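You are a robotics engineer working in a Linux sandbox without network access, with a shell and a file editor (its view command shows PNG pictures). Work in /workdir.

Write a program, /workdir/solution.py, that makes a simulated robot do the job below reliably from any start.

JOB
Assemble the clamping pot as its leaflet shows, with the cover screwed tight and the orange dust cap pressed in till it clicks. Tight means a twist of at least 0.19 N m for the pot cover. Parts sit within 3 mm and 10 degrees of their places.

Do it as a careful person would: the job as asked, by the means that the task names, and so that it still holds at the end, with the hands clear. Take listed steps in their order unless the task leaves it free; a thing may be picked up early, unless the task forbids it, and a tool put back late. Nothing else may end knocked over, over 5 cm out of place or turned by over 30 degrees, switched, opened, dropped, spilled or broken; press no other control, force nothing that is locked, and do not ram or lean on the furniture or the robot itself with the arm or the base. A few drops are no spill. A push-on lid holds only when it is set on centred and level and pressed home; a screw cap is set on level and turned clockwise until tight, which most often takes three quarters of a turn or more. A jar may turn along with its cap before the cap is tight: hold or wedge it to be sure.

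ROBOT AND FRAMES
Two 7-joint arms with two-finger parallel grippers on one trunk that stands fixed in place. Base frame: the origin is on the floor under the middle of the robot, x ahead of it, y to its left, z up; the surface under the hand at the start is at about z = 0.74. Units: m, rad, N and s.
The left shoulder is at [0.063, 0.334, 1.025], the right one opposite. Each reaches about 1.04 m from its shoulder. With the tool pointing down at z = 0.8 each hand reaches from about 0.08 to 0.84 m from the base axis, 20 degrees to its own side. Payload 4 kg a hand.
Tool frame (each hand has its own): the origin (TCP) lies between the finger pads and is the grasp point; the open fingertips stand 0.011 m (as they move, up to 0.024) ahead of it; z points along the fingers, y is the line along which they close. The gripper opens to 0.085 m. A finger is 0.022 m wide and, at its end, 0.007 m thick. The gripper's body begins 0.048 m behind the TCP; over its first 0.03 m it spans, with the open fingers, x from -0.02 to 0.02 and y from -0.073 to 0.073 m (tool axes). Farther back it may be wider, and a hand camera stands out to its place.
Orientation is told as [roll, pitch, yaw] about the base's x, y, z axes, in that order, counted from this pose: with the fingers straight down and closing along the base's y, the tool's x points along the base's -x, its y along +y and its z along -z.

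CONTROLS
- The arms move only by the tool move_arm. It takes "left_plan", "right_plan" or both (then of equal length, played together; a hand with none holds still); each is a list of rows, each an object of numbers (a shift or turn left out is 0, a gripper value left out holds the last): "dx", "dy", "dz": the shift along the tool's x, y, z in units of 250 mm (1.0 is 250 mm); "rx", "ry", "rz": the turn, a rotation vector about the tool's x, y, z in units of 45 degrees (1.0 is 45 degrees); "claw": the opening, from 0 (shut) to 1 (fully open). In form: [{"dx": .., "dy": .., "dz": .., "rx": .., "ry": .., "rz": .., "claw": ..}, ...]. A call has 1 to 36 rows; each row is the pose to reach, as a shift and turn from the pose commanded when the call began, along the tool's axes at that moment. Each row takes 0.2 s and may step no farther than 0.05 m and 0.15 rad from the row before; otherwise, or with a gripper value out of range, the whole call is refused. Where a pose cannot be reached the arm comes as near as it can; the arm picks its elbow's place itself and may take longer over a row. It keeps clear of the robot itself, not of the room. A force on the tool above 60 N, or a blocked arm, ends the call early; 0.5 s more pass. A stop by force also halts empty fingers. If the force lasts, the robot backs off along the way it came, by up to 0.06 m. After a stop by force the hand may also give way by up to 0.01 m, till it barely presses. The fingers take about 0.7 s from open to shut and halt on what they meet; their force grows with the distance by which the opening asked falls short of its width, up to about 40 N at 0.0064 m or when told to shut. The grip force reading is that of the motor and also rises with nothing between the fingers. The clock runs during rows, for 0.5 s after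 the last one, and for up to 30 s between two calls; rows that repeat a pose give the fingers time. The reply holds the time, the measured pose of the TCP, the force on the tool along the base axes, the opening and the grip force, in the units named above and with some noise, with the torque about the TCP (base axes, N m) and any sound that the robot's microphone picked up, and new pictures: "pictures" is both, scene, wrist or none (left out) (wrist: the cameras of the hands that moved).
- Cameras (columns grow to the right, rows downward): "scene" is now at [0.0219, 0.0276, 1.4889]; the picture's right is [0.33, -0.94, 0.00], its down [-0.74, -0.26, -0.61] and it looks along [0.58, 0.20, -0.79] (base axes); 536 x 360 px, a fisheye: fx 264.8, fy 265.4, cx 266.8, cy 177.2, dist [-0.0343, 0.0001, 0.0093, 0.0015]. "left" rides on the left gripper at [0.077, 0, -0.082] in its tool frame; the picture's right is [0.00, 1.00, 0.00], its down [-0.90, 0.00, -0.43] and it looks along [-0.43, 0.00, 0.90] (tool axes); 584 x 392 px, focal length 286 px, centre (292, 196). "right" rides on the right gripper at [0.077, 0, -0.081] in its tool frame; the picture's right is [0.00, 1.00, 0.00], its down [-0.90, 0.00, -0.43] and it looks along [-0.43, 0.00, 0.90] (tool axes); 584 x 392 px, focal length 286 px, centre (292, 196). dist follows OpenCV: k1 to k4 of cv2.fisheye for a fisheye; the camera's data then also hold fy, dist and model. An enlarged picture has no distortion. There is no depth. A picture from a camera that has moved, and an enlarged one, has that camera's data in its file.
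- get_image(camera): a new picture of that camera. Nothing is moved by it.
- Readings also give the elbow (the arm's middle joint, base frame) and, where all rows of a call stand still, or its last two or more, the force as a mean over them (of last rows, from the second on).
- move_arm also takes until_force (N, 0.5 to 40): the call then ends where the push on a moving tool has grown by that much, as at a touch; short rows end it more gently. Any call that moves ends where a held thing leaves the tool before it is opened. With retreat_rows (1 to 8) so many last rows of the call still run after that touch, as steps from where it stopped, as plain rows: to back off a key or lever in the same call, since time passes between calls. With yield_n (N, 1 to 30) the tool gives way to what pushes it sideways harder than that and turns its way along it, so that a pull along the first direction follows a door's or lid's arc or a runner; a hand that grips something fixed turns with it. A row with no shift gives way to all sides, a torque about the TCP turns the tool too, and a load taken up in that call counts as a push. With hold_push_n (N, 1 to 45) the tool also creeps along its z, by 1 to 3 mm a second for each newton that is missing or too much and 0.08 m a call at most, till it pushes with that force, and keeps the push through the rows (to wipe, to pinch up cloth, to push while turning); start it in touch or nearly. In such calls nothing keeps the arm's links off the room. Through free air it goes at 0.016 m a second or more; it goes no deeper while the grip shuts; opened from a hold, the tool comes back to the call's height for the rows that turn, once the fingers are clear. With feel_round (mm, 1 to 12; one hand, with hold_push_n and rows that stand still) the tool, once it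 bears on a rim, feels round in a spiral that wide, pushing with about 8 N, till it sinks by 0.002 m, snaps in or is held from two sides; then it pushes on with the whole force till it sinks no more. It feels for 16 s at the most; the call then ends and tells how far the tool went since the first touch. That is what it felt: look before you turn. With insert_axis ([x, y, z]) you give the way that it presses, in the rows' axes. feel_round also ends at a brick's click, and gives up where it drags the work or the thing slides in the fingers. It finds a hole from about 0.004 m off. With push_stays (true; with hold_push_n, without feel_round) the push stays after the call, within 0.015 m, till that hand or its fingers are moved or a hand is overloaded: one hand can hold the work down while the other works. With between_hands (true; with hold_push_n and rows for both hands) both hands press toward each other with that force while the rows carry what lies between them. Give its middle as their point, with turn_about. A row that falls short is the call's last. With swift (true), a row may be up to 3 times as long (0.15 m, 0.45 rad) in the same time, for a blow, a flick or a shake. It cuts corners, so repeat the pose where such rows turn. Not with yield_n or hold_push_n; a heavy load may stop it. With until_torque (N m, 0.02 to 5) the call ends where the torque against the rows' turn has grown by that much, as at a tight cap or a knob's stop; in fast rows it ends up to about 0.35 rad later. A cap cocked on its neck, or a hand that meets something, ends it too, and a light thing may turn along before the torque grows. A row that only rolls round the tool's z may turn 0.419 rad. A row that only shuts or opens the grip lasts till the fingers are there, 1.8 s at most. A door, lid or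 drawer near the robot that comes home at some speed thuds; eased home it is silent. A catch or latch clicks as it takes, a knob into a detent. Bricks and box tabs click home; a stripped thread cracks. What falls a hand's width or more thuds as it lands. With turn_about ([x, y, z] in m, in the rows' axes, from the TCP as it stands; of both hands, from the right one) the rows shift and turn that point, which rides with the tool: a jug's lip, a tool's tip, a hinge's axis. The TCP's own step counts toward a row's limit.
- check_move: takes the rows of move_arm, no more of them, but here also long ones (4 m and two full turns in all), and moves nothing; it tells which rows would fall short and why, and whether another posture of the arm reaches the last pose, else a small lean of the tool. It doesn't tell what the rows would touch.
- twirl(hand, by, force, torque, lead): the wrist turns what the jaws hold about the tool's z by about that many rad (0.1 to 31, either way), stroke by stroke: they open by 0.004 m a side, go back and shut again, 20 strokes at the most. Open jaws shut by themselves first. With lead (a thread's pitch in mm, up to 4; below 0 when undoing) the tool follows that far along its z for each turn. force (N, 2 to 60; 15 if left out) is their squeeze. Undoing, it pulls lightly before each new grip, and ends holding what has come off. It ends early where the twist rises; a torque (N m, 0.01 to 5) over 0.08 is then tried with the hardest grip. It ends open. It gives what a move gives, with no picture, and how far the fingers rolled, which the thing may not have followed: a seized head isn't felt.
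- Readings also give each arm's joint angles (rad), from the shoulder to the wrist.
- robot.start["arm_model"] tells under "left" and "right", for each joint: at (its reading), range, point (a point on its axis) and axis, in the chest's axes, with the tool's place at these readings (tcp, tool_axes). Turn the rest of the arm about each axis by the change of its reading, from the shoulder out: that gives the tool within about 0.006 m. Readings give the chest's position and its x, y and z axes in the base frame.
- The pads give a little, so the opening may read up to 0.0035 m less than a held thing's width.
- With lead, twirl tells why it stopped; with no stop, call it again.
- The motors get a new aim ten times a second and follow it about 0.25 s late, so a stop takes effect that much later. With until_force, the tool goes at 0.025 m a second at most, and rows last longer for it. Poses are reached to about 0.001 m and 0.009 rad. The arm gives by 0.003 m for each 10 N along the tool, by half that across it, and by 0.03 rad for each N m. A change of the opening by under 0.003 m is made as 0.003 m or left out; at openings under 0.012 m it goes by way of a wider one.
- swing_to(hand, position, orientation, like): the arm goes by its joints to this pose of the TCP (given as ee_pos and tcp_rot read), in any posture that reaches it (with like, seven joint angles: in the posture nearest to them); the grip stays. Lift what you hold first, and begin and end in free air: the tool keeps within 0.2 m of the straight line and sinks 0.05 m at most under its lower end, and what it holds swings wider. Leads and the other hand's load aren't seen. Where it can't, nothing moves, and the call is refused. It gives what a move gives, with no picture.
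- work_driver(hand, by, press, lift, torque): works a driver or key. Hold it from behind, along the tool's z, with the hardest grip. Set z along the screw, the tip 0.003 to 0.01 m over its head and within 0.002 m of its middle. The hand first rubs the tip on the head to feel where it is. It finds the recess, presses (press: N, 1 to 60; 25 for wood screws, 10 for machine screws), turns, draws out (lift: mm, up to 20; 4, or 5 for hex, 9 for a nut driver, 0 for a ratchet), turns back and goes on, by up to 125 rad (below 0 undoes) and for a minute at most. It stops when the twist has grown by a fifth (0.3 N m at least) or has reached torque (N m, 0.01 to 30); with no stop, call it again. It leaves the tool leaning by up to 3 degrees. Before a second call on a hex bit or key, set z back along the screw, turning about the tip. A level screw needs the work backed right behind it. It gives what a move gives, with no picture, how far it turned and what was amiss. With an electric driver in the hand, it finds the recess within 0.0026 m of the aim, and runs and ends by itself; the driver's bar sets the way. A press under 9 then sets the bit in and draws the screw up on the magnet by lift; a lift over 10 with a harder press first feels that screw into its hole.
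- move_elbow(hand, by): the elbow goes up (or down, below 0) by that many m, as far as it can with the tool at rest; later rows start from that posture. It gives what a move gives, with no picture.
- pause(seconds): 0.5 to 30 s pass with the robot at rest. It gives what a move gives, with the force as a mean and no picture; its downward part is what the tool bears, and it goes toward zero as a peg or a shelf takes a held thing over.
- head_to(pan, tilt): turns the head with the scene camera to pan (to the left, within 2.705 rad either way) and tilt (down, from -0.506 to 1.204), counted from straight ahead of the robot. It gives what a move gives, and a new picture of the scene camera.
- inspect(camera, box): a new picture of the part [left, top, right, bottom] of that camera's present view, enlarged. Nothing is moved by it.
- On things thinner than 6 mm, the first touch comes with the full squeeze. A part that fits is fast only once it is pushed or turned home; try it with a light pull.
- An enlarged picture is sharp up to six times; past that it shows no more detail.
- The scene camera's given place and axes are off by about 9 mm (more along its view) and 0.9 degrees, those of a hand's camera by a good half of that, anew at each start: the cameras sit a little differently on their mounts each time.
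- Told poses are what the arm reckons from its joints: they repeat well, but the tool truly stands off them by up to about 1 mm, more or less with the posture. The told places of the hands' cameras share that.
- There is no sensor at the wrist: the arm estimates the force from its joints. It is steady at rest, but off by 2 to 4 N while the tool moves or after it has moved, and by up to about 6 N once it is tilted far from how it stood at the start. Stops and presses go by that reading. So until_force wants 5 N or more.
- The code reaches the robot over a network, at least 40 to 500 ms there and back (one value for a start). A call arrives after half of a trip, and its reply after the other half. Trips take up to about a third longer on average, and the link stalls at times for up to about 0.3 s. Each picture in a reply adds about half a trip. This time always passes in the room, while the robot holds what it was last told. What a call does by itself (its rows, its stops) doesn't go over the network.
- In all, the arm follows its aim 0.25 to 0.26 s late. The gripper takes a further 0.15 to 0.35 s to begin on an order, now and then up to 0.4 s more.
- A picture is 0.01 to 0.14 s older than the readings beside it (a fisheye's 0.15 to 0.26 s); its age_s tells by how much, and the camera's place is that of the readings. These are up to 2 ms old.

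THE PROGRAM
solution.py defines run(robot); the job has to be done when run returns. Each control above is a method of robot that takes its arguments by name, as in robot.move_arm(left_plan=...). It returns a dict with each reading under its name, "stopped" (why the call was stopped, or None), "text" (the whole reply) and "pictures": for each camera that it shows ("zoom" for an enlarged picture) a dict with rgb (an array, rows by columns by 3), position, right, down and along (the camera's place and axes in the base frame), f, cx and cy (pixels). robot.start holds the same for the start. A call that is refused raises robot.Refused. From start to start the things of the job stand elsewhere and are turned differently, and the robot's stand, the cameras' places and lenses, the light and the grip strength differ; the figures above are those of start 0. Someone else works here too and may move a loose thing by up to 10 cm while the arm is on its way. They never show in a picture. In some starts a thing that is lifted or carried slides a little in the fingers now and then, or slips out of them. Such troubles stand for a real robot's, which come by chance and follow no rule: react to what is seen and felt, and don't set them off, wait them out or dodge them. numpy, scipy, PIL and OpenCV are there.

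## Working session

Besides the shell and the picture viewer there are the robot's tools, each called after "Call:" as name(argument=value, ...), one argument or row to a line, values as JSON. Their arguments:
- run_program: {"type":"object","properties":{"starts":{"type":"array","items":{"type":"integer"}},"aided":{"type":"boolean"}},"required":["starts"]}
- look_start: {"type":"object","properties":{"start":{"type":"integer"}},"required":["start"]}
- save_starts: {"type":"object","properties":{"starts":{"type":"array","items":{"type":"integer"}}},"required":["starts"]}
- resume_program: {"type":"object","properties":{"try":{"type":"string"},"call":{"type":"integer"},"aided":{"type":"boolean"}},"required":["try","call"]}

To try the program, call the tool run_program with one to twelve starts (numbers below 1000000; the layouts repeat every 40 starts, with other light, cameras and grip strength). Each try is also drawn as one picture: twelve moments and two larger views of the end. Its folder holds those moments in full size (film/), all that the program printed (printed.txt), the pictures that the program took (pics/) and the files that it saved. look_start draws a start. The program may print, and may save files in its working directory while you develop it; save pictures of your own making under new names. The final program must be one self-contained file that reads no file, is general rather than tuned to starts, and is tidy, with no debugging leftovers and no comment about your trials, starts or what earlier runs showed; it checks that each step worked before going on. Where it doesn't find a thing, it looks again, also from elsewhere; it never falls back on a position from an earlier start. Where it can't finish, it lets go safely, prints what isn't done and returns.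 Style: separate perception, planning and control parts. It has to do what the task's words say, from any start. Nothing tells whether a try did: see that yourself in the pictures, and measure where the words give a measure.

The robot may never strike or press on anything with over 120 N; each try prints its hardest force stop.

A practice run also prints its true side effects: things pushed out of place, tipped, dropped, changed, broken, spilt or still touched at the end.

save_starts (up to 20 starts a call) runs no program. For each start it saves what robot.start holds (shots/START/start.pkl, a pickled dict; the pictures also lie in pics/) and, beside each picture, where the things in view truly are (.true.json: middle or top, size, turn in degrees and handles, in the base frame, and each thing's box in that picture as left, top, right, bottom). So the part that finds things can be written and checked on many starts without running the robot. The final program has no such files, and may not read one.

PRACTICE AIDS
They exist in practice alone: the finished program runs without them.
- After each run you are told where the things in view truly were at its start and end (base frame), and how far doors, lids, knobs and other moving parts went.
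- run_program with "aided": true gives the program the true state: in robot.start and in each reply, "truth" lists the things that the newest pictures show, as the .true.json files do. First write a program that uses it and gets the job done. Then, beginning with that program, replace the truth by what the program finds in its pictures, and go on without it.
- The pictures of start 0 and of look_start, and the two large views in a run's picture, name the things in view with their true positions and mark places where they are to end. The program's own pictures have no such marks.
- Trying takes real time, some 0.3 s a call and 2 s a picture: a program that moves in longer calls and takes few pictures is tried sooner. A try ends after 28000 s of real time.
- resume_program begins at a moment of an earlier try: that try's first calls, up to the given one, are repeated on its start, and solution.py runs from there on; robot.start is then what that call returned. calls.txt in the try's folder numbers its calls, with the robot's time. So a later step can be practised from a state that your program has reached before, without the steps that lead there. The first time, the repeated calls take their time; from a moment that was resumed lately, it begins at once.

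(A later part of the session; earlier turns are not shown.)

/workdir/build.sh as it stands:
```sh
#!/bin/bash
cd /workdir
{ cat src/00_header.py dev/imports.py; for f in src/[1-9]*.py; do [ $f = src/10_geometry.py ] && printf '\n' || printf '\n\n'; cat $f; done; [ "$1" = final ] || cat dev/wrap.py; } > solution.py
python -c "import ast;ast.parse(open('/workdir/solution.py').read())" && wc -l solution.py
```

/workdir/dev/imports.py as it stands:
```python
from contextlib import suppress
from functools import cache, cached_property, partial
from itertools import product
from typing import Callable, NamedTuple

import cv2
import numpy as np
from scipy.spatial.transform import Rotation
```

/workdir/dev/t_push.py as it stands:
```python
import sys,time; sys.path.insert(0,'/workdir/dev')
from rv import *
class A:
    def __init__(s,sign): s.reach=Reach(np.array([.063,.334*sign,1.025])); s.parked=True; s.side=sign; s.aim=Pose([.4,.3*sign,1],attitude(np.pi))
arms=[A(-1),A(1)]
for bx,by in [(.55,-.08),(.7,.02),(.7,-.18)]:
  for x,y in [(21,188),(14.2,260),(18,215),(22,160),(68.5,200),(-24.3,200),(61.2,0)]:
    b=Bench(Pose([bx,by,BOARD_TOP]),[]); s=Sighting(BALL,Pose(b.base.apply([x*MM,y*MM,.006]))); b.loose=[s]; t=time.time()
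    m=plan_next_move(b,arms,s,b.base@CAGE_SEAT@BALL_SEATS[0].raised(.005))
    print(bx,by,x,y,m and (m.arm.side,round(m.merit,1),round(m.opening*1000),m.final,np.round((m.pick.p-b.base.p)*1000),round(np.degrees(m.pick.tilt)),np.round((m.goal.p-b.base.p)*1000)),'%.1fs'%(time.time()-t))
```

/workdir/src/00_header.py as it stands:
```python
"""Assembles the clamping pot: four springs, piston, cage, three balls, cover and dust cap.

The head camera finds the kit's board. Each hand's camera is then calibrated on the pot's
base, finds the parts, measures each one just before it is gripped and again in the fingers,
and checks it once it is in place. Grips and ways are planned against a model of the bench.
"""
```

```bash
cd /workdir && cat src/50_job.py
```

```text
# ======================================================================================
# The job
# ======================================================================================

# Where the hands' cameras look for parts, in the base's axes: first over the board, then round it.
NEAR_SPOTS = [(0.06, -0.2), (-0.11, -0.2), (-0.03, 0.0), (-0.11, 0.23), (0.07, 0.23)]
FAR_SPOTS = [(0.17, 0.2), (0.05, 0.4), (-0.12, 0.4), (-0.2, 0.2), (-0.2, -0.1), (-0.05, -0.36), (0.12, -0.05)]
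# Where they look, from low down and in which direction, for a ball that has rolled under something.
LOW_SPOTS = [(0.19, 0.24, 0.0), (0.19, 0.17, 0.3), (0.2, 0.3, -0.5), (0.2, 0.1, 0.5), (0.2, 0.22, 0.4), (0.22, 0.37, 0.0)]
SAFE_HEIGHT = TABLE_TOP + 0.09
TIGHT_TORQUE = 0.35


class Job:
    """Assembles the pot step by step, checking each step by touch and by eye."""

    def __init__(self, robot):
        self.robot = robot
        self.arms = [Arm(robot, "right"), Arm(robot, "left")]
        self.arm, self.bench = self.arms[0], None
        self.load = None

    # ---- Getting about

    def use(self, arm):
        """Makes an arm the working one; the other goes out of the way."""
        if arm is not self.arm:
            self.withdraw()
            self.arm = arm

    def withdraw(self):
        if not self.arm.parked:
            if self.bench:
                self.travel(self.arm.rest, FULL_OPENING)
            self.arm.park()

    def outline(self, width):
        """Points on the working hand and on what it holds."""
        points = hand_points(round(width, 3), round(width, 3))
        return points if self.load is None else np.vstack([points, self.load.pose.apply(self.load.part.surface)])

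    def travel(self, goal, width=None):
        """Takes the working hand to a pose over the top of everything known."""
        arm, solids = self.arm, self.bench.solids()
        points = np.vstack([self.outline(arm.width), self.outline(width or arm.width)])
        step, above = (0.025, 0.012) if self.load or gap(arm.aim.p, goal.p) < 0.1 else (0.038, 0.05)
        arm.follow(plan_route(arm.reach, solids, arm.aim, goal, points, step, above), width)

    # ---- Looking

    def view(self, point, field, distance, yaw=None, slant=0.25, pitch=0.25):
        """Takes the working hand's camera over a point and returns its picture."""
        yaw = self.arm.reach.azimuth(point) + np.pi if yaw is None else yaw
        tool = plan_view(self.arm, self.bench.solids(), point, distance, yaw, slant, pitch)
        if tool is None:
            raise Setback(f"the {self.arm.side} camera can't be brought over {np.round(point, 2)}")
        self.travel(tool, FULL_OPENING)
        return self.arm.look(point, field)

    def nearest_arm(self, point):
        return min(self.arms, key=lambda arm: gap(arm.reach.shoulder, point) + 0.04 * arm.parked)

    def survey(self, point):
        """Takes a wide look at the loose parts round a point."""
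        self.use(self.nearest_arm(point))
        view = self.view(np.r_[point[:2], BOARD_TOP], 0.40, 0.35, yaw=np.pi)
        self.bench.update(view)
        return view

    def look_down(self, point, part):
        """Takes a close look from straight above; returns it with the parts of a kind that it shows."""
        view = self.view(point, 0.18, 0.2 + part.half_height)
        fresh = self.bench.update(view, point[2] - part.half_height)
        return view, sorted((seen for seen in fresh if seen.part is part), key=lambda seen: gap(seen.pose.p, point))

    def look_under(self, point, yaw):
        """Looks from low down for a ball that is hidden from above, and returns it or None."""
        plan = plan_low_view(self.arms, self.bench.solids(), point, yaw)
        if plan is None:
            return None
        self.use(plan[0])
        self.travel(plan[1], FULL_OPENING)
        seen = find_tucked_ball(self.arm.look(point, 0.2), self.bench, point)
        return seen and find_tucked_ball(self.arm.look(seen.pose.p, 0.09), self.bench, seen.pose.p)

    def search(self, part):
        """The loose parts of a kind, looked for all over the bench if none is known."""
        base = self.bench.base
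        spots = [base.apply([*spot, 0]) for spot in NEAR_SPOTS + FAR_SPOTS]
        low_spots = [(base.apply([x, y, 0]), base.yaw + yaw) for x, y, yaw in LOW_SPOTS if part is BALL]
        while not any(seen.part is part for seen in self.bench.loose):
            if spots:
                with suppress(Setback):
                    self.survey(spots.pop(0))
            elif low_spots:
                self.bring_out(self.look_under(*low_spots.pop(0)))
            else:
                raise Unfinished(f"no loose {part.name} is to be found")
        return [seen for seen in self.bench.loose if seen.part is part]

    # ---- Getting ready

    def prepare(self):
        """Finds the board, sets both hands' cameras right on the base and looks over the parts."""
        for arm in self.arms:
            arm.park()
        for pan, tilt in [(-0.1, 0.85), (0.3, 0.85), (-0.5, 0.85), (0.0, 0.6), (0.0, 1.1), (0.8, 0.8), (-0.9, 0.8)]:
            scene = View(self.robot.head_to(pan=pan, tilt=tilt)["pictures"]["scene"])
            rough = find_board(scene)
            if rough:
                break
        else:
            raise Unfinished("the board is not to be found")
        self.bench = Bench(rough, find_leaflet(scene, rough))
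        bases, views = [], []
        for arm in self.arms:
            bases.append(self.attempt(lambda: self.calibrate(arm)))
            self.bench.base = Pose(bases[0].p, self.bench.base.R)
            arm.offset = bases[-1].p - bases[0].p
            arm.aim = arm.pose
            for spot in NEAR_SPOTS:
                if (spot[1] > 0) == (arm.side == "left"):
                    views.append(self.attempt(lambda: self.survey(self.bench.base.apply([*spot, 0]))))
        self.bench.base, _ = fit_pose(views, BOARD, self.bench.base, [0, 0, 0, 0, 0, 0.03], 6 * MM)

    def calibrate(self, arm):
        """Corrects an arm's camera and returns where that arm finds the base."""
        self.use(arm)
        arm.skew, views, poses = Pose(), [], []
        boss = self.bench.base.p + UP * 22 * MM
        for field, distance, twist, slant, pitch in [(0.3, 0.28, 0, 0.25, 0.25), (0.2, 0.2, 0, 0.25, 0.25),
                                                     (0.18, 0.19, -1.9, 0.45, 0), (0.18, 0.18, 0, 0.45, 0),
                                                     (0.18, 0.19, 1.9, 0.45, 0)]:
            view = self.view(boss, field, distance, arm.reach.azimuth(boss) + np.pi + twist, slant, pitch)
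            pose = find_base(view, self.bench.base)
            if pose:
                boss = boss if views else view.along_ray(pose.p + UP * 22 * MM, boss[2])
                views.append(view)
                poses.append(pose)
        if len(views) < 4:
            raise Setback("the base is not seen clearly")
        arm.skew, base, quality = calibrate(views, poses)
        if quality < 0.6:
            raise Setback("the views of the base disagree")
        return base

    # ---- Moving one part

    def bring(self, part, seat):
        """Makes one move towards a loose part's being in a seat. Returns whether it was put there."""
        known = sorted(self.search(part), key=lambda seen: (seen.lies, gap(seen.pose.p, seat.p)))
        moves = (plan_next_move(self.bench, self.arms, seen, seat) for seen in known)
        move = next(filter(None, moves), None)
        seen = move.seen if move and move.seen.part is part else known[0]
        self.use(move.arm if move else self.nearest_arm(seen.pose.p))
        from_above, found = self.look_down(seen.pose.p, part)
        if not found:
            self.bench.loose = [other for other in self.bench.loose if other is not seen]
            self.survey(seen.pose.p)
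            raise Setback(f"the {part.name} is no longer where it was")
        if gap(found[0].pose.p, seen.pose.p) > 0.03:
            from_above, found = self.look_down(found[0].pose.p, part)
        seen = found[0] if found else seen
        self.bench.clutter = find_clutter(from_above, self.bench, seen)
        move = self.close_in(seen, seat, from_above)
        if move.opening:
            self.take(move)
            self.put(move)
        else:
            self.push(move)
        return move.final

    def close_in(self, seen, seat, from_above):
        """Hovers over the part to be moved next until a look from there confirms the plan."""
        move = None
        for _ in range(4):
            move = move or plan_next_move(self.bench, self.arms, seen, seat)
            if move is None and self.bench.clutter:
                self.bench.clutter = []
                continue
            if move is None:
                raise Setback(f"there is no way to take the {seen.part.name}")
            if move.arm is not self.arm:
                self.use(move.arm)
                from_above = self.view(move.seen.pose.p, 0.18, 0.2 + move.seen.part.half_height)
            part, points = move.seen.part, hand_points(move.opening, move.opening)
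            self.travel(raised_clear(self.bench.solids(), move.pick, points, 0.02, 0.04), move.opening)
            close_up = self.arm.look(move.seen.pose.p + UP * 0.6 * part.half_height, 0.045 + 3 * part.radius)
            measured = measure(from_above, close_up, self.bench, move.seen)
            if measured.quality < 0.35:
                raise Setback(f"the {part.name} doesn't look as it did from above")
            move.seen.pose = measured.pose
            earlier, move = move, move.replan()
            move = move and move._replace(final=earlier.final)
            if move and angle_between(move.pick.R, earlier.pick.R) < 0.4 and gap(move.pick.p, earlier.pick.p) < 0.012:
                return move
        raise Setback(f"no steady plan to take the {seen.part.name}")

    def bring_out(self, seen):
        """Takes a part that was seen under an overhang, if one was, to a free spot on the board."""
        move = seen and plan_set_aside(self.bench, self.arms, seen, grips_from_above)
        if move:
            self.use(move.arm)
            self.travel(move.pick.shifted(-seen.way_in).raised(0.04), move.opening)
            self.take(move)
            self.put(move)

    def descend(self, move, tool):
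        """Brings the fingers, opened for a move, down to a pose beside its part."""
        arm, part = self.arm, move.seen.part
        above = raised_clear(self.bench.solids(), tool, hand_points(move.opening, part.grip), 8 * MM, 0.008)
        self.bench.misses.append(move.pick)
        arm.go(above.at_height(arm.aim.p[2]), width=move.opening)
        arm.go(above)
        arm.home_in(above)
        arm.feel_to(tool.p[2], 2 * MM, 7)
        if arm.pose.p[2] > tool.p[2] + 2 * MM:
            raise Setback(f"the fingers met something over the {part.name}")

    def push(self, move):
        """Slowly pushes the part of a move ahead of the shut fingertips."""
        arm = self.arm
        self.descend(move, move.pick)
        blocked = arm.play(between(arm.reach, arm.aim, move.place, 3 * MM), until_force=10)
        move.seen.pose = move.goal.shifted((arm.pose.p - move.place.p) * [1, 1, 0])
        if blocked:
            raise Setback(f"the {move.seen.part.name} can't be pushed on")
        arm.rise(0.03)

    def take(self, move):
        """Grips the part of a move and lifts it clear; under an overhang the fingers go in and out level."""
        arm, part, tucked = self.arm, move.seen.part, move.seen.way_in is not None
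        entry = move.pick.shifted(-move.seen.way_in) if tucked else move.pick
        self.descend(move, entry)
        if tucked:
            arm.go(move.pick, step=3 * MM)
        arm.set_fingers(0.0)
        closed_to, held = arm.width, between_pads(arm.pose.inverse() @ move.seen.pose)
        missed = abs(closed_to - part.grip) > 3 * MM
        if missed:
            arm.set_fingers(move.opening)
        if tucked:
            arm.go(entry.raised(2 * MM), step=3 * MM)
        if missed:
            raise Setback(f"the fingers closed to {closed_to / MM:.0f} mm on the {part.name}")
        self.bench.remove(move.seen)
        self.bench.misses = []
        self.load = Sighting(part, held)
        self.lift(0.015)

    def lift(self, by):
        """Lifts the load, but lets it go if it holds fast."""
        part = self.load.part
        if self.arm.feel_to(self.arm.aim.p[2] + by, 4 * MM, 12):
            self.let_go()
            raise Setback(f"the {part.name} holds fast")

    def put(self, move):
        """Carries the held part to the goal of a move and lets it go there."""
        part = self.load.part
        for _ in range(3):
            place = self.hover_over(move.goal, move.place)
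            if self.lower_to(place, feel_round=move.final and part is not BALL):
                break
            self.lift(0.012)
        else:
            raise Setback(f"the {part.name} doesn't go into its place")
        self.let_go()

    def hover_over(self, goal, place):
        """Holds the load just over its goal, as it now sits in the fingers; returns where the tool must go."""
        arm, part, solids = self.arm, self.load.part, self.bench.solids()
        place = tool_for(goal, place, self.load.pose, part)
        self.travel(raised_clear(solids, place, self.outline(part.grip), 0.014, 0.008))
        for _ in range(3):
            if arm.width < part.grip - 4 * MM:
                raise Setback(f"the {part.name} slipped out of the fingers")
            view = arm.look((arm.pose @ self.load.pose).p + UP * 0.5 * part.half_height, 0.035 + 3 * part.radius)
            held, quality = measure_in_hand(view, part, arm.pose, self.load.pose)
            slid = np.linalg.norm(held.p - self.load.pose.p) + 0.02 * angle_between(held.R, self.load.pose.R)
            if quality > 0.35:
                self.load.pose = held
            place = tool_for(goal, place, self.load.pose, part)
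            above = raised_clear(solids, place, self.outline(part.grip), 0.008, 0.005)
            if slid < 1.5 * MM or quality <= 0.35:
                break
            self.travel(above.raised(0.003))
        arm.home_in(above)
        return place

    def lower_to(self, place, feel_round):
        """Lowers the load until it rests. Returns whether it got as deep as it should."""
        arm, part, z = self.arm, self.load.part, place.p[2]
        if arm.aim.p[2] > z + 0.02 and not arm.feel_to(z + 0.0125, 3 * MM, 7):
            arm.home_in(place.raised(0.0125))
        beyond = 0.0 if part is BALL else 3 * MM
        arm.feel_to(z - beyond, 1.2 * MM, 6)
        if arm.pose.p[2] > z + 2.5 * MM and feel_round:
            arm.play([arm.aim] * 2, hold_push_n=8, feel_round=4)
            arm.aim = arm.pose
            arm.feel_to(z - beyond, 1.2 * MM, 6)
        return arm.pose.p[2] < z + 2.5 * MM

    def let_go(self):
        """Opens the fingers a little and draws them off the part."""
        arm, part = self.arm, self.load.part
        self.bench.loose.append(Sighting(part, arm.pose @ self.load.pose))
        self.load = None
        arm.set_fingers(parting_width(part))
        arm.rise(0.03, step=0.006)

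    def recover(self):
        """After a setback: puts down what is still held, or looks where it fell, and frees the hand."""
        arm = self.arm
        if self.load and arm.width > self.load.part.grip - 4 * MM:
            held = Sighting(self.load.part, arm.pose @ self.load.pose)
            goal = Pose(free_spots(self.bench, [arm], held)[0] + UP * held.part.half_height, held.pose.R)
            goal = goal if held.lies else Pose(goal.p, turn(arc_between(held.pose.axis * np.sign(held.pose.axis[2]), UP)) @ goal.R)
            self.lower_to(self.hover_over(goal.at_height(BOARD_TOP + held.part.stance(goal.R)), arm.aim), False)
            self.let_go()
        elif self.load:
            self.load = None
            arm.rise(0.03)
            self.survey(arm.pose.p)
        elif not arm.parked and arm.aim.p[2] < SAFE_HEIGHT + 0.03:
            arm.rise(0.04)

    def attempt(self, step, tries=4):
        """Runs a step, and runs it again after a setback."""
        for _ in range(tries):
            try:
                return step()
            except Setback as setback:
                reason = str(setback)
                print(f"Setback: {reason}")
                with suppress(Setback):
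                    self.recover()
                if isinstance(setback, Cramped) and not self.load:
                    with suppress(Setback):
                        self.withdraw()
        raise Unfinished(reason)

    # ---- The steps of the leaflet

    def empty_seats(self, part, seats):
        """Looks into the pot and returns the seats in which no such part sits as it should."""
        self.bench.fitted = [seen for seen in self.bench.fitted if seen.part is not part]
        _, found = self.look_down(np.mean([seat.p for seat in seats], axis=0), part)
        empty = []
        for seat in seats:
            sitting = [seen for seen in found if sits_in(seen, seat)]
            if sitting:
                self.bench.loose.remove(sitting[0])
                self.bench.fitted.append(Sighting(part, Pose(sitting[0].pose.p, seat.R if part is not CAGE else turn(UP * sitting[0].pose.yaw)).at_height(seat.p[2])))
            else:
                empty.append(seat)
        return empty

    def fit(self, part, seats, drop=0.0):
        """Fills seats with parts of one kind, each let go from `drop` above its seat."""
        empty = seats
        check = any(seen.part is part and gap(seen.pose.p, self.bench.base.p) < 0.035 for seen in self.bench.loose)
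        for _ in range(5 * len(seats) + 4):
            if check:
                empty = self.attempt(lambda: self.empty_seats(part, seats))
            if not empty:
                return
            check = self.attempt(lambda: self.bring(part, empty[0].raised(drop)), tries=6)
        raise Unfinished(f"the {part.name} doesn't stay in its place")

    def fit_springs(self):
        self.fit(SPRING, [self.bench.base @ seat for seat in SPRING_SEATS])

    def fit_piston(self):
        self.fit(PISTON, [self.bench.base @ PISTON_SEAT])

    def fit_cage(self):
        self.fit(CAGE, [self.bench.base @ CAGE_SEAT])

    def fit_balls(self):
        cage = next(seen.pose for seen in self.bench.fitted if seen.part is CAGE)
        self.fit(BALL, [cage @ seat for seat in BALL_SEATS], drop=5 * MM)

    def screw_on_cover(self):
        self.fit(COVER, [self.bench.base @ COVER_SET_ON])
        self.attempt(self.tighten)

    def stand_over(self, tips, width):
        """Brings the upright hand's fingertips to a point on the pot's axis, from above."""
        self.use(min(self.arms, key=lambda arm: max(gap(arm.reach.shoulder, tips), 0.68) + 0.005 * arm.parked))
        tool = Pose(tips + UP * tip_ahead(width), attitude(self.arm.reach.azimuth(tips) + np.pi))
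        self.travel(tool.raised(0.025), width + 0.014 * (width > 0))
        self.arm.home_in(tool.raised(0.016))
        self.arm.feel_to(tool.p[2], 2 * MM, 7)

    def height_over(self, part, seat):
        """Draws the hand off a part and looks how high that stands over its seat."""
        self.arm.rise(0.03)
        self.arm.set_fingers(FULL_OPENING)
        return height_over(self.arm.look(seat.p + UP * 0.7 * part.half_height, 0.035 + 3 * part.radius), part, seat)

    def tighten(self):
        """Turns the cover, which is set on, until it is tight; a cocked one is turned back."""
        seat, tips = self.bench.base @ COVER_SEAT, self.bench.base.apply(COVER_SET_ON.p + UP * 24 * MM)
        self.stand_over(tips, COVER.grip)
        rolled = self.arm.twirl(36.0, TIGHT_TORQUE)
        self.arm.set_fingers(COVER.grip + 0.014)
        height = self.height_over(COVER, seat)
        if rolled is None:
            raise Setback("the cover doesn't get tight")
        if rolled < 4 * np.pi if height is None else height > 2.5 * MM:
            self.stand_over(tips, COVER.grip)
            self.arm.twirl(-rolled - 1.0, 2 * TIGHT_TORQUE)
            self.arm.set_fingers(COVER.grip + 0.014)
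            raise Setback("the cover jams before it is down")
        next(seen for seen in self.bench.fitted if seen.part is COVER).pose = seat

    def press_in_cap(self):
        for arm in self.arms:
            arm.heard = ""
        self.fit(CAP, [self.bench.base @ CAP_SET_IN])
        self.attempt(self.press)

    def press(self):
        """Presses the dust cap, which is set in, with the shut fingertips until it clicks."""
        seat = self.bench.base @ CAP_SEAT
        self.stand_over(seat.p + UP * (CAP.half_height + 3 * MM), 0.0)
        self.arm.play(between(self.arm.reach, self.arm.aim, self.arm.aim.raised(-0.022), 0.7 * MM), until_force=22)
        self.arm.go(self.arm.aim.at_height(self.arm.pose.p[2] + 3 * MM))
        height = self.height_over(CAP, seat)
        if not any("snap" in arm.heard for arm in self.arms) and (height is None or height > 0.6 * MM):
            raise Setback("the dust cap doesn't click in")

    def finish(self):
        """Leaves nothing in the hands, and the hands clear of the work."""
        with suppress(Setback):
            self.recover()
        with suppress(Setback):
            self.withdraw()


def run(robot):
    job = Job(robot)
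    steps = [
        ("find the base on its board", job.prepare),
        ("put the four springs into the base", job.fit_springs),
        ("put the piston on the post", job.fit_piston),
        ("put the cage on the piston", job.fit_cage),
        ("put the three balls into the cage", job.fit_balls),
        ("screw the cover tight", job.screw_on_cover),
        ("press the dust cap in", job.press_in_cap),
    ]
    try:
        while steps:
            steps[0][1]()
            print(f"Done: {steps.pop(0)[0]}.")
    except (Unfinished, Setback) as reason:
        print(f"Not done: {'; '.join(name for name, _ in steps)} ({reason}).")
    job.finish()
```

```bash
cd /workdir && ./build.sh && python dev/t_push.py | head -30
```

```text
2087 solution.py
0.55 -0.08 21 188 (1, np.float64(-2.3), 0, False, array([ 19., 210.,  31.]), 0, array([ 21., 103.,   6.])) 7.5s
0.55 -0.08 14.2 260 (1, np.float64(-1.4), 0, False, array([ 18., 238.,  31.]), 0, array([ 14., 320.,   6.])) 7.3s
0.55 -0.08 18 215 (1, np.float64(-1.6), 0, False, array([ 18., 237.,  31.]), 0, array([ 18., 105.,   6.])) 8.1s
0.55 -0.08 22 160 (1, np.float64(-0.9), 0, False, array([ 18., 182.,  31.]), 0, array([ 22., 100.,   6.])) 8.4s
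0.55 -0.08 68.5 200 (1, np.float64(-3.1), 22, True, array([ 77., 200.,  28.]), 0, array([20.,  0., 61.])) 0.3s
0.55 -0.08 -24.3 200 (1, np.float64(-3.2), 22, True, array([-32., 200.,  28.]), 0, array([20.,  0., 61.])) 0.5s
0.55 -0.08 61.2 0 (-1, np.float64(-3.2), 22, True, array([69.,  0., 28.]), 0, array([20.,  0., 61.])) 0.5s
0.7 0.02 21 188 (1, np.float64(-2.6), 0, False, array([ 19., 210.,  29.]), 0, array([ 21., 103.,   6.])) 6.1s
0.7 0.02 14.2 260 (1, np.float64(-1.3), 0, False, array([ 18., 238.,  31.]), 0, array([ 14., 320.,   6.])) 5.6s
0.7 0.02 18 215 (1, np.float64(-1.7), 0, False, array([ 18., 193.,  31.]), 0, array([ 18., 320.,   6.])) 6.3s
0.7 0.02 22 160 (1, np.float64(-1.3), 0, False, array([ 18., 182.,  31.]), 0, array([ 22., 100.,   6.])) 6.2s
0.7 0.02 68.5 200 (1, np.float64(-5.6), 22, True, array([ 73., 200.,  28.]), 9, array([20.,  0., 61.])) 1.6s
0.7 0.02 -24.3 200 (1, np.float64(-3.1), 22, False, array([-32., 200.,  28.]), 0, array([-130.,   80.,    6.])) 1.7s
0.7 0.02 61.2 0 (1, np.float64(-9.0), 22, True, array([60.,  0., 28.]), 26, array([20.,  0., 61.])) 2.0s
0.7 -0.18 21 188 None 5.7s
0.7 -0.18 14.2 260 None 6.1s
0.7 -0.18 18 215 None 5.7s
0.7 -0.18 22 160 None 5.6s
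0.7 -0.18 68.5 200 (-1, np.float64(-8.6), 22, True, array([ 67., 200.,  28.]), 26, array([20.,  0., 61.])) 1.5s
0.7 -0.18 -24.3 200 (-1, np.float64(-4.0), 22, True, array([-32., 200.,  28.]), 0, array([20.,  0., 61.])) 0.6s
0.7 -0.18 61.2 0 (-1, np.float64(-5.1), 22, True, array([65.,  0., 28.]), 9, array([20.,  0., 61.])) 1.2s
```

Call:
run_program(
  starts=[62,102],
)

```text
start 62: the program ran to its end; ended at 710 s after 333 calls; force stops 0; side effects: none; picture: runs/049_start62/film.png
truly, at the start (base frame, m): die spring middle [0.607, 0.006, 0.759], turned -2.0 degrees; die spring middle [0.41, 0.239, 0.759], turned 139.0 degrees; die spring middle [0.679, 0.201, 0.751], turned -166.0 degrees; die spring middle [0.508, 0.044, 0.759], turned -146.0 degrees; pot piston middle [0.439, 0.034, 0.756], turned 60.0 degrees; ball cage middle [0.493, 0.273, 0.751], turned 113.0 degrees; steel ball middle [0.571, 0.108, 0.754], turned 85.0 degrees; steel ball middle [0.584, 0.165, 0.766], turned 14.0 degrees; steel ball middle [0.401, 0.157, 0.754], turned -100.0 degrees; pot cover middle [0.608, -0.323, 0.783], turned -132.0 degrees; dust cap middle [0.391, -0.284, 0.759], turned 29.0 degrees; clamping pot base middle [0.55, -0.08, 0.772], turned -90.0 degrees; pot kit board middle [0.52, -0.08, 0.75], turned -90.0 degrees; sliding jaw middle [0.61, 0.428, 0.751], turned 92.0 degrees; clamping knob middle [0.697, 0.408, 0.758], turned -90.0 degrees; towel middle [0.796, 0.145, 0.759], its own corners [[0.779, 0.136, 0.741], [0.737, 0.061, 0.752], [0.846, 0.06, 0.741], [0.881, 0.263, 0.741]], 25% lying open
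truly, at the end (base frame, m): die spring middle [0.565, -0.066, 0.772], turned 68.0 degrees; die spring middle [0.565, -0.095, 0.772], turned 120.0 degrees; die spring middle [0.535, -0.095, 0.772], turned -116.0 degrees; die spring middle [0.535, -0.065, 0.772], turned -157.0 degrees; pot piston middle [0.55, -0.08, 0.791], turned 59.0 degrees; ball cage middle [0.551, -0.08, 0.799], turned 29.0 degrees; steel ball middle [0.571, -0.08, 0.804], turned 114.0 degrees; steel ball middle [0.541, -0.062, 0.804], turned 14.0 degrees; steel ball middle [0.541, -0.097, 0.804], turned -98.0 degrees; pot cover middle [0.55, -0.08, 0.795], turned -133.0 degrees; dust cap middle [0.55, -0.08, 0.834], turned 29.0 degrees; fixed jaw middle [0.61, 0.492, 0.751], turned 92.0 degrees; sliding jaw middle [0.61, 0.428, 0.751], turned 92.0 degrees
clean

start 102: the program ran to its end; ended at 696 s after 331 calls; force stops 0; side effects: none; picture: runs/049_start102/film.png
truly, at the start (base frame, m): die spring middle [0.607, 0.006, 0.759], turned -2.0 degrees; die spring middle [0.41, 0.239, 0.759], turned 139.0 degrees; die spring middle [0.679, 0.201, 0.751], turned -166.0 degrees; die spring middle [0.508, 0.044, 0.759], turned -146.0 degrees; pot piston middle [0.439, 0.034, 0.756], turned 60.0 degrees; ball cage middle [0.493, 0.273, 0.751], turned 113.0 degrees; steel ball middle [0.571, 0.108, 0.754], turned 85.0 degrees; steel ball middle [0.584, 0.165, 0.766], turned 14.0 degrees; steel ball middle [0.401, 0.157, 0.754], turned -100.0 degrees; pot cover middle [0.608, -0.323, 0.783], turned -132.0 degrees; dust cap middle [0.391, -0.284, 0.759], turned 29.0 degrees; clamping pot base middle [0.55, -0.08, 0.772], turned -90.0 degrees; pot kit board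 middle [0.52, -0.08, 0.75], turned -90.0 degrees; sliding jaw middle [0.61, 0.428, 0.751], turned 92.0 degrees; clamping knob middle [0.697, 0.408, 0.758], turned -90.0 degrees; leaflet middle [0.868, -0.211, 0.873], turned -76.0 degrees
truly, at the end (base frame, m): die spring middle [0.566, -0.065, 0.772], turned 67.0 degrees; die spring middle [0.565, -0.095, 0.772], turned 118.0 degrees; die spring middle [0.535, -0.095, 0.772], turned -117.0 degrees; die spring middle [0.536, -0.065, 0.772], turned -157.0 degrees; pot piston middle [0.55, -0.08, 0.791], turned 57.0 degrees; ball cage middle [0.551, -0.081, 0.799], turned 30.0 degrees; steel ball middle [0.572, -0.08, 0.804], turned 69.0 degrees; steel ball middle [0.541, -0.063, 0.804], turned 14.0 degrees; steel ball middle [0.541, -0.098, 0.804], turned -98.0 degrees; pot cover middle [0.55, -0.08, 0.795], turned -133.0 degrees; dust cap middle [0.55, -0.08, 0.835], turned 21.0 degrees; fixed jaw middle [0.61, 0.492, 0.751], turned 92.0 degrees; sliding jaw middle [0.61, 0.428, 0.751], turned 92.0 degrees
clean
```

```bash
cd /workdir && grep -n -A14 "open 0 " runs/049_start62/log.txt | cut -c1-220 | head -60
```

```text
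101: 356.3 #185 MOVE ball left aside merit -0.9 open 0 pick [16.8, 209.7, 31.3] t0 y-90 place [17.1, 124.7, 31.3] t0 y-90
102- 363.4 #190   home [0.3, -0.2, 0.2] 0.002
103- 365.2 #191   feel False dz -0.2 dxy [-0.6, -0.1] F [-0.0, -1.0, -1.0]
104- 378.0 #195   see bal[18.4,106.3,6] q0.9
105- 382.6 #197   measure ball [18.5, 106.3, 6.0] t0 y-1 d [0.1, -0.0, -0.0] q0.77 
106- 382.6 #197 MOVE ball left final merit -1.2 open 22 pick [18.5, 106.3, 27.5] t0 y-80 place [20.9, -0.0, 82.5] t0 y-60
107- 389.5 #202   home [0.1, -0.4, 0.8] 0.003
108- 391.7 #203   feel False dz -0.9 dxy [-0.6, 0.6] F [-1.0, 1.0, -2.0]
109- 393.8 #204   fingers 0.0 -> 12.0
110- 395.2 #205   feel False dz 0.2 dxy [-0.3, 0.8] F [-2.0, 0.0, -2.0]
111- 398.1 #207   inhand d [-0.6, -0.9, -0.0] rot 0.0 q0.90  
112- 402.0 #210   home [-0.3, 0.6, 0.5] 0.006
113- 404.1 #211   feel False dz -0.1 dxy [0.0, -0.5] F [-0.0, 0.0, 0.0]
114- 405.5 #212   fingers 18.0 -> 18.0
115- 411.2 #215   see bal[21.2,-0.3,56] q0.6
```

View /workdir/runs/049_start62/film.png

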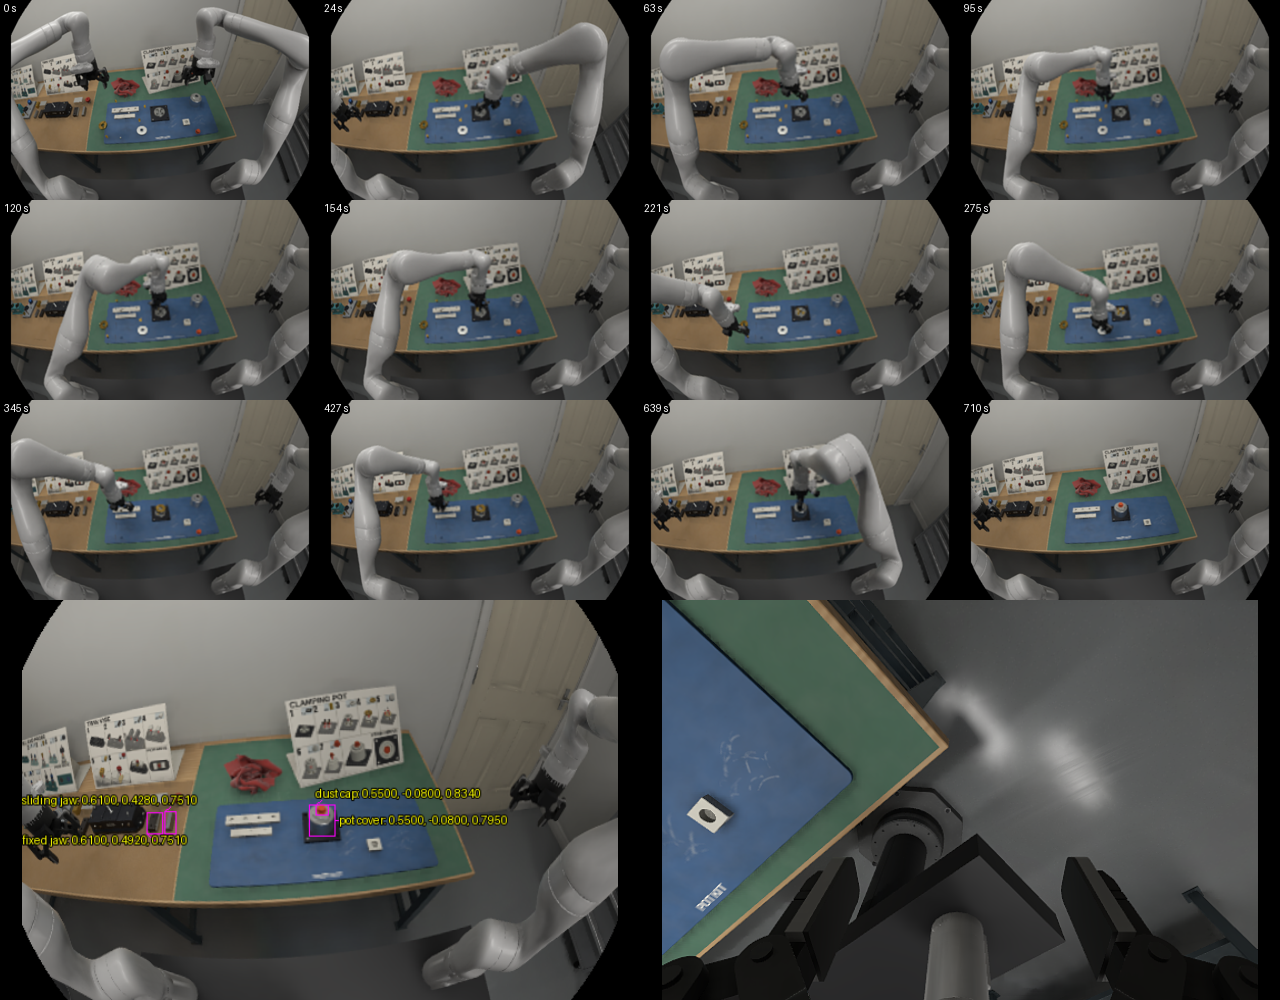

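```bash
cd /workdir && ls -lt dev | head -30; cat exp.sh; for f in dev/e[0-9]*.py; do echo "== $f $(wc -l < $f)"; grep -n -i -E "pitch|for .* in " $f | head -5 | cut -c1-260; done
```

```text
total 128
-rw-r--r-- 1 agent agent  783 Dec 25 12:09 t_push.py
-rw-r--r-- 1 agent agent 2078 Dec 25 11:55 e11.py
-rw-r--r-- 1 agent agent 1957 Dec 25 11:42 e8.py
-rw-r--r-- 1 agent agent 2271 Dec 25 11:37 e10.py
-rw-r--r-- 1 agent agent 1773 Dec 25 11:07 e9.py
-rw-r--r-- 1 agent agent 2040 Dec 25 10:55 e6.py
-rw-r--r-- 1 agent agent 1365 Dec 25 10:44 e7.py
-rw-r--r-- 1 agent agent 1496 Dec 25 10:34 e5.py
-rw-r--r-- 1 agent agent  232 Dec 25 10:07 imports.py
-rw-r--r-- 1 agent agent  758 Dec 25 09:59 e4.py
-rw-r--r-- 1 agent agent 1147 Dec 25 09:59 t_cap.py
-rw-r--r-- 1 agent agent 5561 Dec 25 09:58 wrap.py
-rw-r--r-- 1 agent agent  586 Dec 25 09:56 e3.py
-rw-r--r-- 1 agent agent  984 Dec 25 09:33 reach.py
-rw-r--r-- 1 agent agent 1276 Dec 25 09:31 e2.py
-rw-r--r-- 1 agent agent 1343 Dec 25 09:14 t_hand.py
-rw-r--r-- 1 agent agent  897 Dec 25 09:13 inh.py
-rw-r--r-- 1 agent agent  475 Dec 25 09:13 last.py
-rw-r--r-- 1 agent agent 1736 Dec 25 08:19 e1.py
-rw-r--r-- 1 agent agent  562 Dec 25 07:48 ed.py
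-rw-r--r-- 1 agent agent 1737 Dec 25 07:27 rv.py
-rw-r--r-- 1 agent agent 1977 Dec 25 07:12 t_plan.py
-rw-r--r-- 1 agent agent 8908 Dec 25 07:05 cal.pkl
-rw-r--r-- 1 agent agent 3134 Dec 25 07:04 t_find.py
-rw-r--r-- 1 agent agent 1844 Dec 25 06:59 base.py
-rw-r--r-- 1 agent agent  273 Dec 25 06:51 data.py
-rw-r--r-- 1 agent agent 2645 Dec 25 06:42 collect.py
-rw-r--r-- 1 agent agent  284 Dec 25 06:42 show.py
-rw-r--r-- 1 agent agent 4040 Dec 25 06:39 arm0.py
#!/bin/bash
cd /workdir && ./build.sh >/dev/null && cat $1 >> solution.py && python -c "import ast;ast.parse(open('/workdir/solution.py').read())"
== dev/e1.py 27
5:    seen=min((s for s in job.bench.loose if s.part is BALL),key=lambda s:gap(s.pose.p,[.592,.096]))
9:        t=min((t['centre'] for t in v.rec['truth'] if t['name']=='steel ball'),key=lambda c:gap(c,seen.pose.p))
13:    for pitch,s,hs in [(0,11,(-1,0,.7,1.4)),(30,3,(-1,0,1,2)),(60,3,(-1,0,1,2))]:
15:        R=attitude(yaw,np.radians(pitch)); dz=0
18:        dz=arm.pose.p[2]-tool(-6).p[2]; _b.print('\np%d touch %.1f'%(pitch,dz*1000),end=' | '); arm.go(tool(20))
== dev/e10.py 33
8:        v=arm.look(hole,0.12); t=min((t for t in v.rec['truth'] if t['name']=='steel ball'),key=lambda t:gap(t['centre'],hole))
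11:    for yaw,d,beta,roll,st,down,lat in TRIALS:
13:        c=min((np.array([-.011,s*lat*MM,tip_ahead(0)]) for s in (-1,1)),key=lambda c:c@R[2])
22:            path=[e+k+h*step for h in np.arange(0,2.01,.1)]+[piv+(11.5-d)*np.array([-np.cos(a),np.sin(a)]) for a in np.arange(al/2,2.0,.2/(11.5-d))]
24:            arm.play([T(*p) for p in path[:1]*2]); _b.print(tr(),np.round(E(),1),end=' | ')
== dev/e11.py 29
8:        v=arm.look(hole,0.12); t=min((t for t in v.rec['truth'] if t['name']=='steel ball'),key=lambda t:gap(t['centre'],hole))
11:    for yaw,d,beta,roll,st,down,lat in TRIALS:
13:        c=min((np.array([-.011,s*lat*MM,tip_ahead(0)]) for s in (-1,1)),key=lambda c:c@R[2])
22:            path=[e+k+h*step for h in np.arange(0,2.01,.1)]+[piv+(11.5-d)*np.array([-np.cos(a),np.sin(a)]) for a in np.arange(al/2,2.0,.2/(11.5-d))]
29:TRIALS=[(w,d,27,20,(L,el),10,4.9) for w in (y,np.pi+.4) for d,L,el in [(3,40,70),(3,40,55),(1.5,40,60),(3,100,75),(3,100,60),(1.5,100,50),(6,100,80),(6,100,65),(2,100,40)]]
== dev/e2.py 24
4:    for a in job.arms: a.park()
9:        pitch=rng.choice([0,rng.uniform(-.8,.8),1.047,1.047])
10:        tool=Pose(p,attitude(rng.uniform(-np.pi,np.pi),pitch))
15:        for pose in way:
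== dev/e3.py 10
5:    v=job.view(p,0.18,0.21); _b.print([t for t in v.rec['truth'] if 'cap' in t['name']])
6:    for yaw,slant in ((np.pi,.45),(np.pi/2+.3,.45),(-np.pi/2,.45),(np.pi/2+.3,-0.0)):
7:        with suppress(Setback): job.view(p,0.08,0.16,yaw=yaw,slant=slant,pitch=0.0)
8:    for lean in (.5,.9):
== dev/e4.py 14
5:        for k in range(5):
13:    for yaw in (0.3,2.6):
== dev/e5.py 24
8:        v=arm.look(hole,0.06); t=min((t for t in v.rec['truth'] if t['name']=='steel ball'),key=lambda t:gap(t['centre'],hole))
13:    for how in ['w10','w8','t2','t5','t12']:
21:            for up in (2,3):
== dev/e6.py 31
9:        v=arm.look(hole,0.06); t=min((t for t in v.rec['truth'] if t['name']=='steel ball'),key=lambda t:gap(t['centre'],hole),default=None)
14:    for w,d,beta,roll in [(0,3,30,15),(0,3,22,15),(0,3,15,20),(0,2,27,-25)]:
17:        if roll: c=min((c+[0,s*.003,0] for s in (-1,1)),key=lambda c:c@R[2])
26:            path=[e+k+h*step for h in (.7,1.4,2.2)]+[piv+(11.5-d)*np.array([-np.cos(a),np.sin(a)]) for a in np.radians([27,40,60,85,110])]
27:            for a,z in path:
== dev/e7.py 21
7:    for w,p,r in [(0,0,0),(0,15,0),(0,35,0),(0,-35,0),(0,0,15),(0,0,35),(0,0,-35),(0,25,25),(0,0,0),(.012,0,0),(.04,0,0)]:
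9:        C=np.array([[a*.011,b*(w/2+.0072),tip_ahead(w)] for a,b in CORNERS]); c=C[np.argmin(C@R[2])]
17:    for over in (-1.5,-.5,.5,1.5,2.5,3.5,5):
== dev/e8.py 29
8:        v=arm.look(hole,0.12); t=min((t for t in v.rec['truth'] if t['name']=='steel ball'),key=lambda t:gap(t['centre'],hole))
11:    for yaw,d,beta,roll,st,down,lat in TRIALS:
13:        c=min((np.array([-.011,s*lat*MM,tip_ahead(0)]) for s in (-1,1)),key=lambda c:c@R[2])
22:            path=[e+k+h*step for h in np.arange(0,2.01,.1)]+[piv+(11.5-d)*np.array([-np.cos(a),np.sin(a)]) for a in np.arange(al/2,2.0,.2/(11.5-d))]
24:            arm.play([T(*p) for p in path[1:]+path[-1:]*2])
== dev/e9.py 25
6:    seen=min((s for s in job.bench.loose if s.part is BALL),key=lambda s:gap(s.pose.p,[.666,.284]))
8:    job.travel(m.pick.raised(.04),.022); job.take(m); job.put(m); P=[m.goal.p]; job.bench.loose=[s for s in job.bench.loose if gap(s.pose.p,P[0])>.02]
10:        v=arm.look(P[0],0.12); t=min((t for t in v.rec['truth'] if t['name']=='steel ball'),key=lambda t:gap(t['centre'],P[0])); P[0]=t['centre']-off; P[0][2]=.754
11:    for pitch,s,hs in [(0,11,(-1,0,.5,1,1.5,2,2.5)),(50,0.5,(-1,0,.5,1,1.5,2,2.5))]:
12:        yaw=np.pi-.2; R=attitude(yaw,np.radians(pitch)); dz=0
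```

```bash
cd /workdir && cat dev/e9.py; echo; cat dev/e1.py; echo; for d in runs/04[2-4]_start*; do echo "== $d"; head -c 600 $d/printed.txt; done; grep -l "^p60" runs/*_start5/printed.txt | tail -1 | xargs cat | head -c 900
```

```text
def _run(robot):
    job=Job(robot); job.prepare()
    B=_STATE['B']; off=np.r_[(B-job.bench.base.p)[:2],0]
    job.use(job.arms[1]); arm=job.arm
    seen=min((s for s in job.bench.loose if s.part is BALL),key=lambda s:gap(s.pose.p,[.666,.284]))
    m=plan_set_aside(job.bench,[arm],seen,grips_from_above); job.look_down(seen.pose.p,BALL)
    job.travel(m.pick.raised(.04),.022); job.take(m); job.put(m); P=[m.goal.p]; job.bench.loose=[s for s in job.bench.loose if gap(s.pose.p,P[0])>.02]
    def loc():
        v=arm.look(P[0],0.12); t=min((t for t in v.rec['truth'] if t['name']=='steel ball'),key=lambda t:gap(t['centre'],P[0])); P[0]=t['centre']-off; P[0][2]=.754
    for pitch,s,hs in [(0,11,(-1,0,.5,1,1.5,2,2.5)),(50,0.5,(-1,0,.5,1,1.5,2,2.5))]:
        yaw=np.pi-.2; R=attitude(yaw,np.radians(pitch)); dz=0
        T=lambda z:Pose(P[0]+heading(yaw)*s*MM+UP*(z*MM+dz),R)@Pose([11*MM,0,-tip_ahead(.012)])
        job.travel(T(25),0.022); loc(); arm.go(T(8)); arm.home_in(T(8)); arm.feel_to(T(-16).p[2],.7*MM,6); arm.play([arm.aim]*2)
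        dz=arm.pose.p[2]-T(-6).p[2]; _b.print('\np%d touch %.1f'%(pitch,dz*1000),end=' | ')
        for h in hs:
            arm.go(arm.aim.at_height(T(15).p[2]),width=.022); loc(); arm.go(T(8)); arm.home_in(T(8)); arm.go(T(h),.003); arm.home_in(T(h))
            hh=h+(arm.pose.p[2]-T(h).p[2])*1000; w=0
            try:
                arm.set_fingers(0.); w=arm.width; h2=h+(arm.pose.p[2]-T(h).p[2])*1000
                if w>.008: arm.go(arm.aim.raised(.003),.003); arm.play([arm.aim]*5)
            except Setback: h2=h+(arm.pose.p[2]-T(h).p[2])*1000
            _b.print('h%.1f>%.1f w%.1f -> %.1f'%(hh,h2,w*1000,arm.width*1000),end=' | ')
            if arm.width>.008: arm.go(T(h+.3),.003)
            arm.set_fingers(.022)


def _run(robot):
    job=Job(robot); job.prepare()
    B=_STATE['B']; off=np.r_[(B-job.bench.base.p)[:2],0]
    seen=min((s for s in job.bench.loose if s.part is BALL),key=lambda s:gap(s.pose.p,[.592,.096]))
    job.use(job.arms[1]); arm=job.arm
    def locate():
        v=arm.look(seen.pose.p,0.07); p,q=fit_pose([v],BALL,seen.pose,[3*MM,3*MM,0,0,0,0],3*MM)
        t=min((t['centre'] for t in v.rec['truth'] if t['name']=='steel ball'),key=lambda c:gap(c,seen.pose.p))
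        if gap(p.p,t-off)>1.2*MM: p=Pose(t-off).at_height(.754)
        seen.pose=p
    job.look_down(seen.pose.p,BALL); locate()
    for pitch,s,hs in [(0,11,(-1,0,.7,1.4)),(30,3,(-1,0,1,2)),(60,3,(-1,0,1,2))]:
        yaw=np.pi-.2
        R=attitude(yaw,np.radians(pitch)); dz=0
        def tool(z): return Pose(seen.pose.p+heading(yaw)*s*MM+UP*(z*MM+dz),R)@Pose([11*MM,0,-tip_ahead(.012)])
        job.travel(tool(25),0.018); arm.go(tool(2)); arm.home_in(tool(2)); arm.feel_to(tool(-16).p[2],.7*MM,6); arm.play([arm.aim.raised(-.001)]*2)
        dz=arm.pose.p[2]-tool(-6).p[2]; _b.print('\np%d touch %.1f'%(pitch,dz*1000),end=' | '); arm.go(tool(20))
        for h in hs:
            arm.go(tool(20),width=.02); locate(); arm.go(tool(8)); arm.home_in(tool(8)); arm.go(tool(h),.003); arm.home_in(tool(h))
            hh=h+(arm.pose.p[2]-tool(h).p[2])*1000
            arm.play([arm.aim],0.007); w=arm.width; g=arm.read('grip_force')
            try: arm.go(arm.aim.raised(.005),.003); arm.play([arm.aim]*8)
            except Setback: pass
            _b.print('h%.1f w%.1f/%.0fN -> %.1f/%.0fN'%(hh,w*1000,g,arm.width*1000,arm.read('grip_force')),end=' | ')
            if arm.width>.009: arm.go(tool(h+.5),.003)
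            arm.set_fingers(.02); arm.rise(.01)

== runs/042_start5
1.6 3 30 20 1.2 10 3.6 [-6.4 -1.1] 13.0 b[0.0, 1.0, -2.0]/46 [-3.7  2.1] b[0.0, 1.0, -2.0]/56
1.6 3 26 20 1.2 10 3.6 [-6.2 -1. ] 12.0 b[0.0, 1.0, -1.0]/72 [-5.4  2.3] b[0.0, 1.0, -2.0]/90
1.6 3 22 20 1.2 10 3.6 [-6.  -1.2] 14.0 b[0.0, 1.0, 0.0]/109 [-5.1  2.6] b[0.0, 1.0, -2.0]/122
1.6 3 30 20 1.2 10 4.8 [-6.9 -1.1] 14.0 b[0.0, 1.0, -1.0]/141 [-5.6  2.1] b[0.0, -0.0, -2.0]/155
1.6 3 30 20 1.2 10 2.4 [-6.  -1.3] 14.0 b[0.0, 1.0, -2.0]/161 [-3.1  2.4] b[0.0, 1.0, -2.0]/148
1.6 1.5 28 20 1.2 10 3.6 [-6.2 -1.1] 15.0 b[0.0, 1.0, -2.0]/113 [-3.5  3.5] b[0.0, 1.0, -2.0]/113
1.6 6 28 20 1.2 10 3.6 [-6== runs/043_start45
3.6 3 29 20 2 12 3.9 [-5.  -1.5] 17.0 b[-1.0, 0.0, -2.0]/75
   the left arm fell short b[-1.0, -1.0, -2.0]/74
   the left arm fell short b[-1.0, -1.0, -2.0]/75
   the left arm fell short b[-1.0, -1.0, -2.0]/71
   the left arm fell short b[-1.0, 0.0, -2.0]/75
   the left arm fell short b[-1.0, -1.0, -2.0]/73
   the left arm fell short b[-0.0, 0.0, -2.0]/147
   the left arm fell short b[-0.0, 1.0, -2.0]/146
   the left arm fell short b[-0.0, 1.0, -2.0]/146
   the left arm fell short b[-0.0, 1.0, -2.0]/132
   the left arm fell short b[-0.0, 1.0, -2.0]/129
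   the left arm fell short b[-0.0, 1.0, -== runs/044_start45
3.6 3 29 20 2 12 3.9 [-4.5 -1. ] 17.0 b[-1.0, 0.0, -2.0]/76
3.6 3 25 20 3 20 3.9 [-4.4 -1.1] 30.0 b[-0.0, -1.0, -2.0]/103
3.6 5 29 20 4 22 3.9 [-4.2 -1.3] 34.0 b[-0.0, 0.0, -2.0]/136
3.6 2 31 20 2 20 3.9 [-5.4 -0.9] 30.0 b[-1.0, 0.0, -2.0]/139
3.6 8 27 20 4 22 3.9 [-4.  -1.2] 31.0 b[-0.0, 0.0, -2.0]/103
3.6 4 21 20 2 20 3.9 [-3.8 -1.2] 28.0 b[-0.0, 0.0, -2.0]/66
1.6 3 29 20 2 12 3.9 [-7.1 -1. ] 20.0 b[-0.0, 0.0, -2.0]/76
1.6 3 25 20 3 20 3.9 [-6.9 -1.3] 32.0 b[-0.0, 0.0, -2.0]/91
1.6 5 29 20 4 22 3.9 [-7.2 -1.9] 34.0 b[1.0, 0.0, -2.0]/103
1.6 2 31 20 2 20 3.9 [-7.5 -1.3] 35.0 b[1.0, -1.0, -2.0
```

```bash
cd /workdir && grep -l "^p50" runs/*/printed.txt | tail -2 | xargs tail -c 900; echo; grep -l "p60 touch" runs/*/printed.txt | tail -1 | xargs tail -c 900; ls runs/048_start5/pics | tail -3; ls runs | grep start5
```

```text
311_zoom.png
326_zoom.json
326_zoom.png
011_start5
015_start5
016_start5
019_start5
020_start5
021_start5
026_start52
034_start52
035_start5
036_start5
037_start5
038_start5
039_start5
040_start5
041_start5
042_start5
045_start5
046_start5
047_start5
048_start5
```

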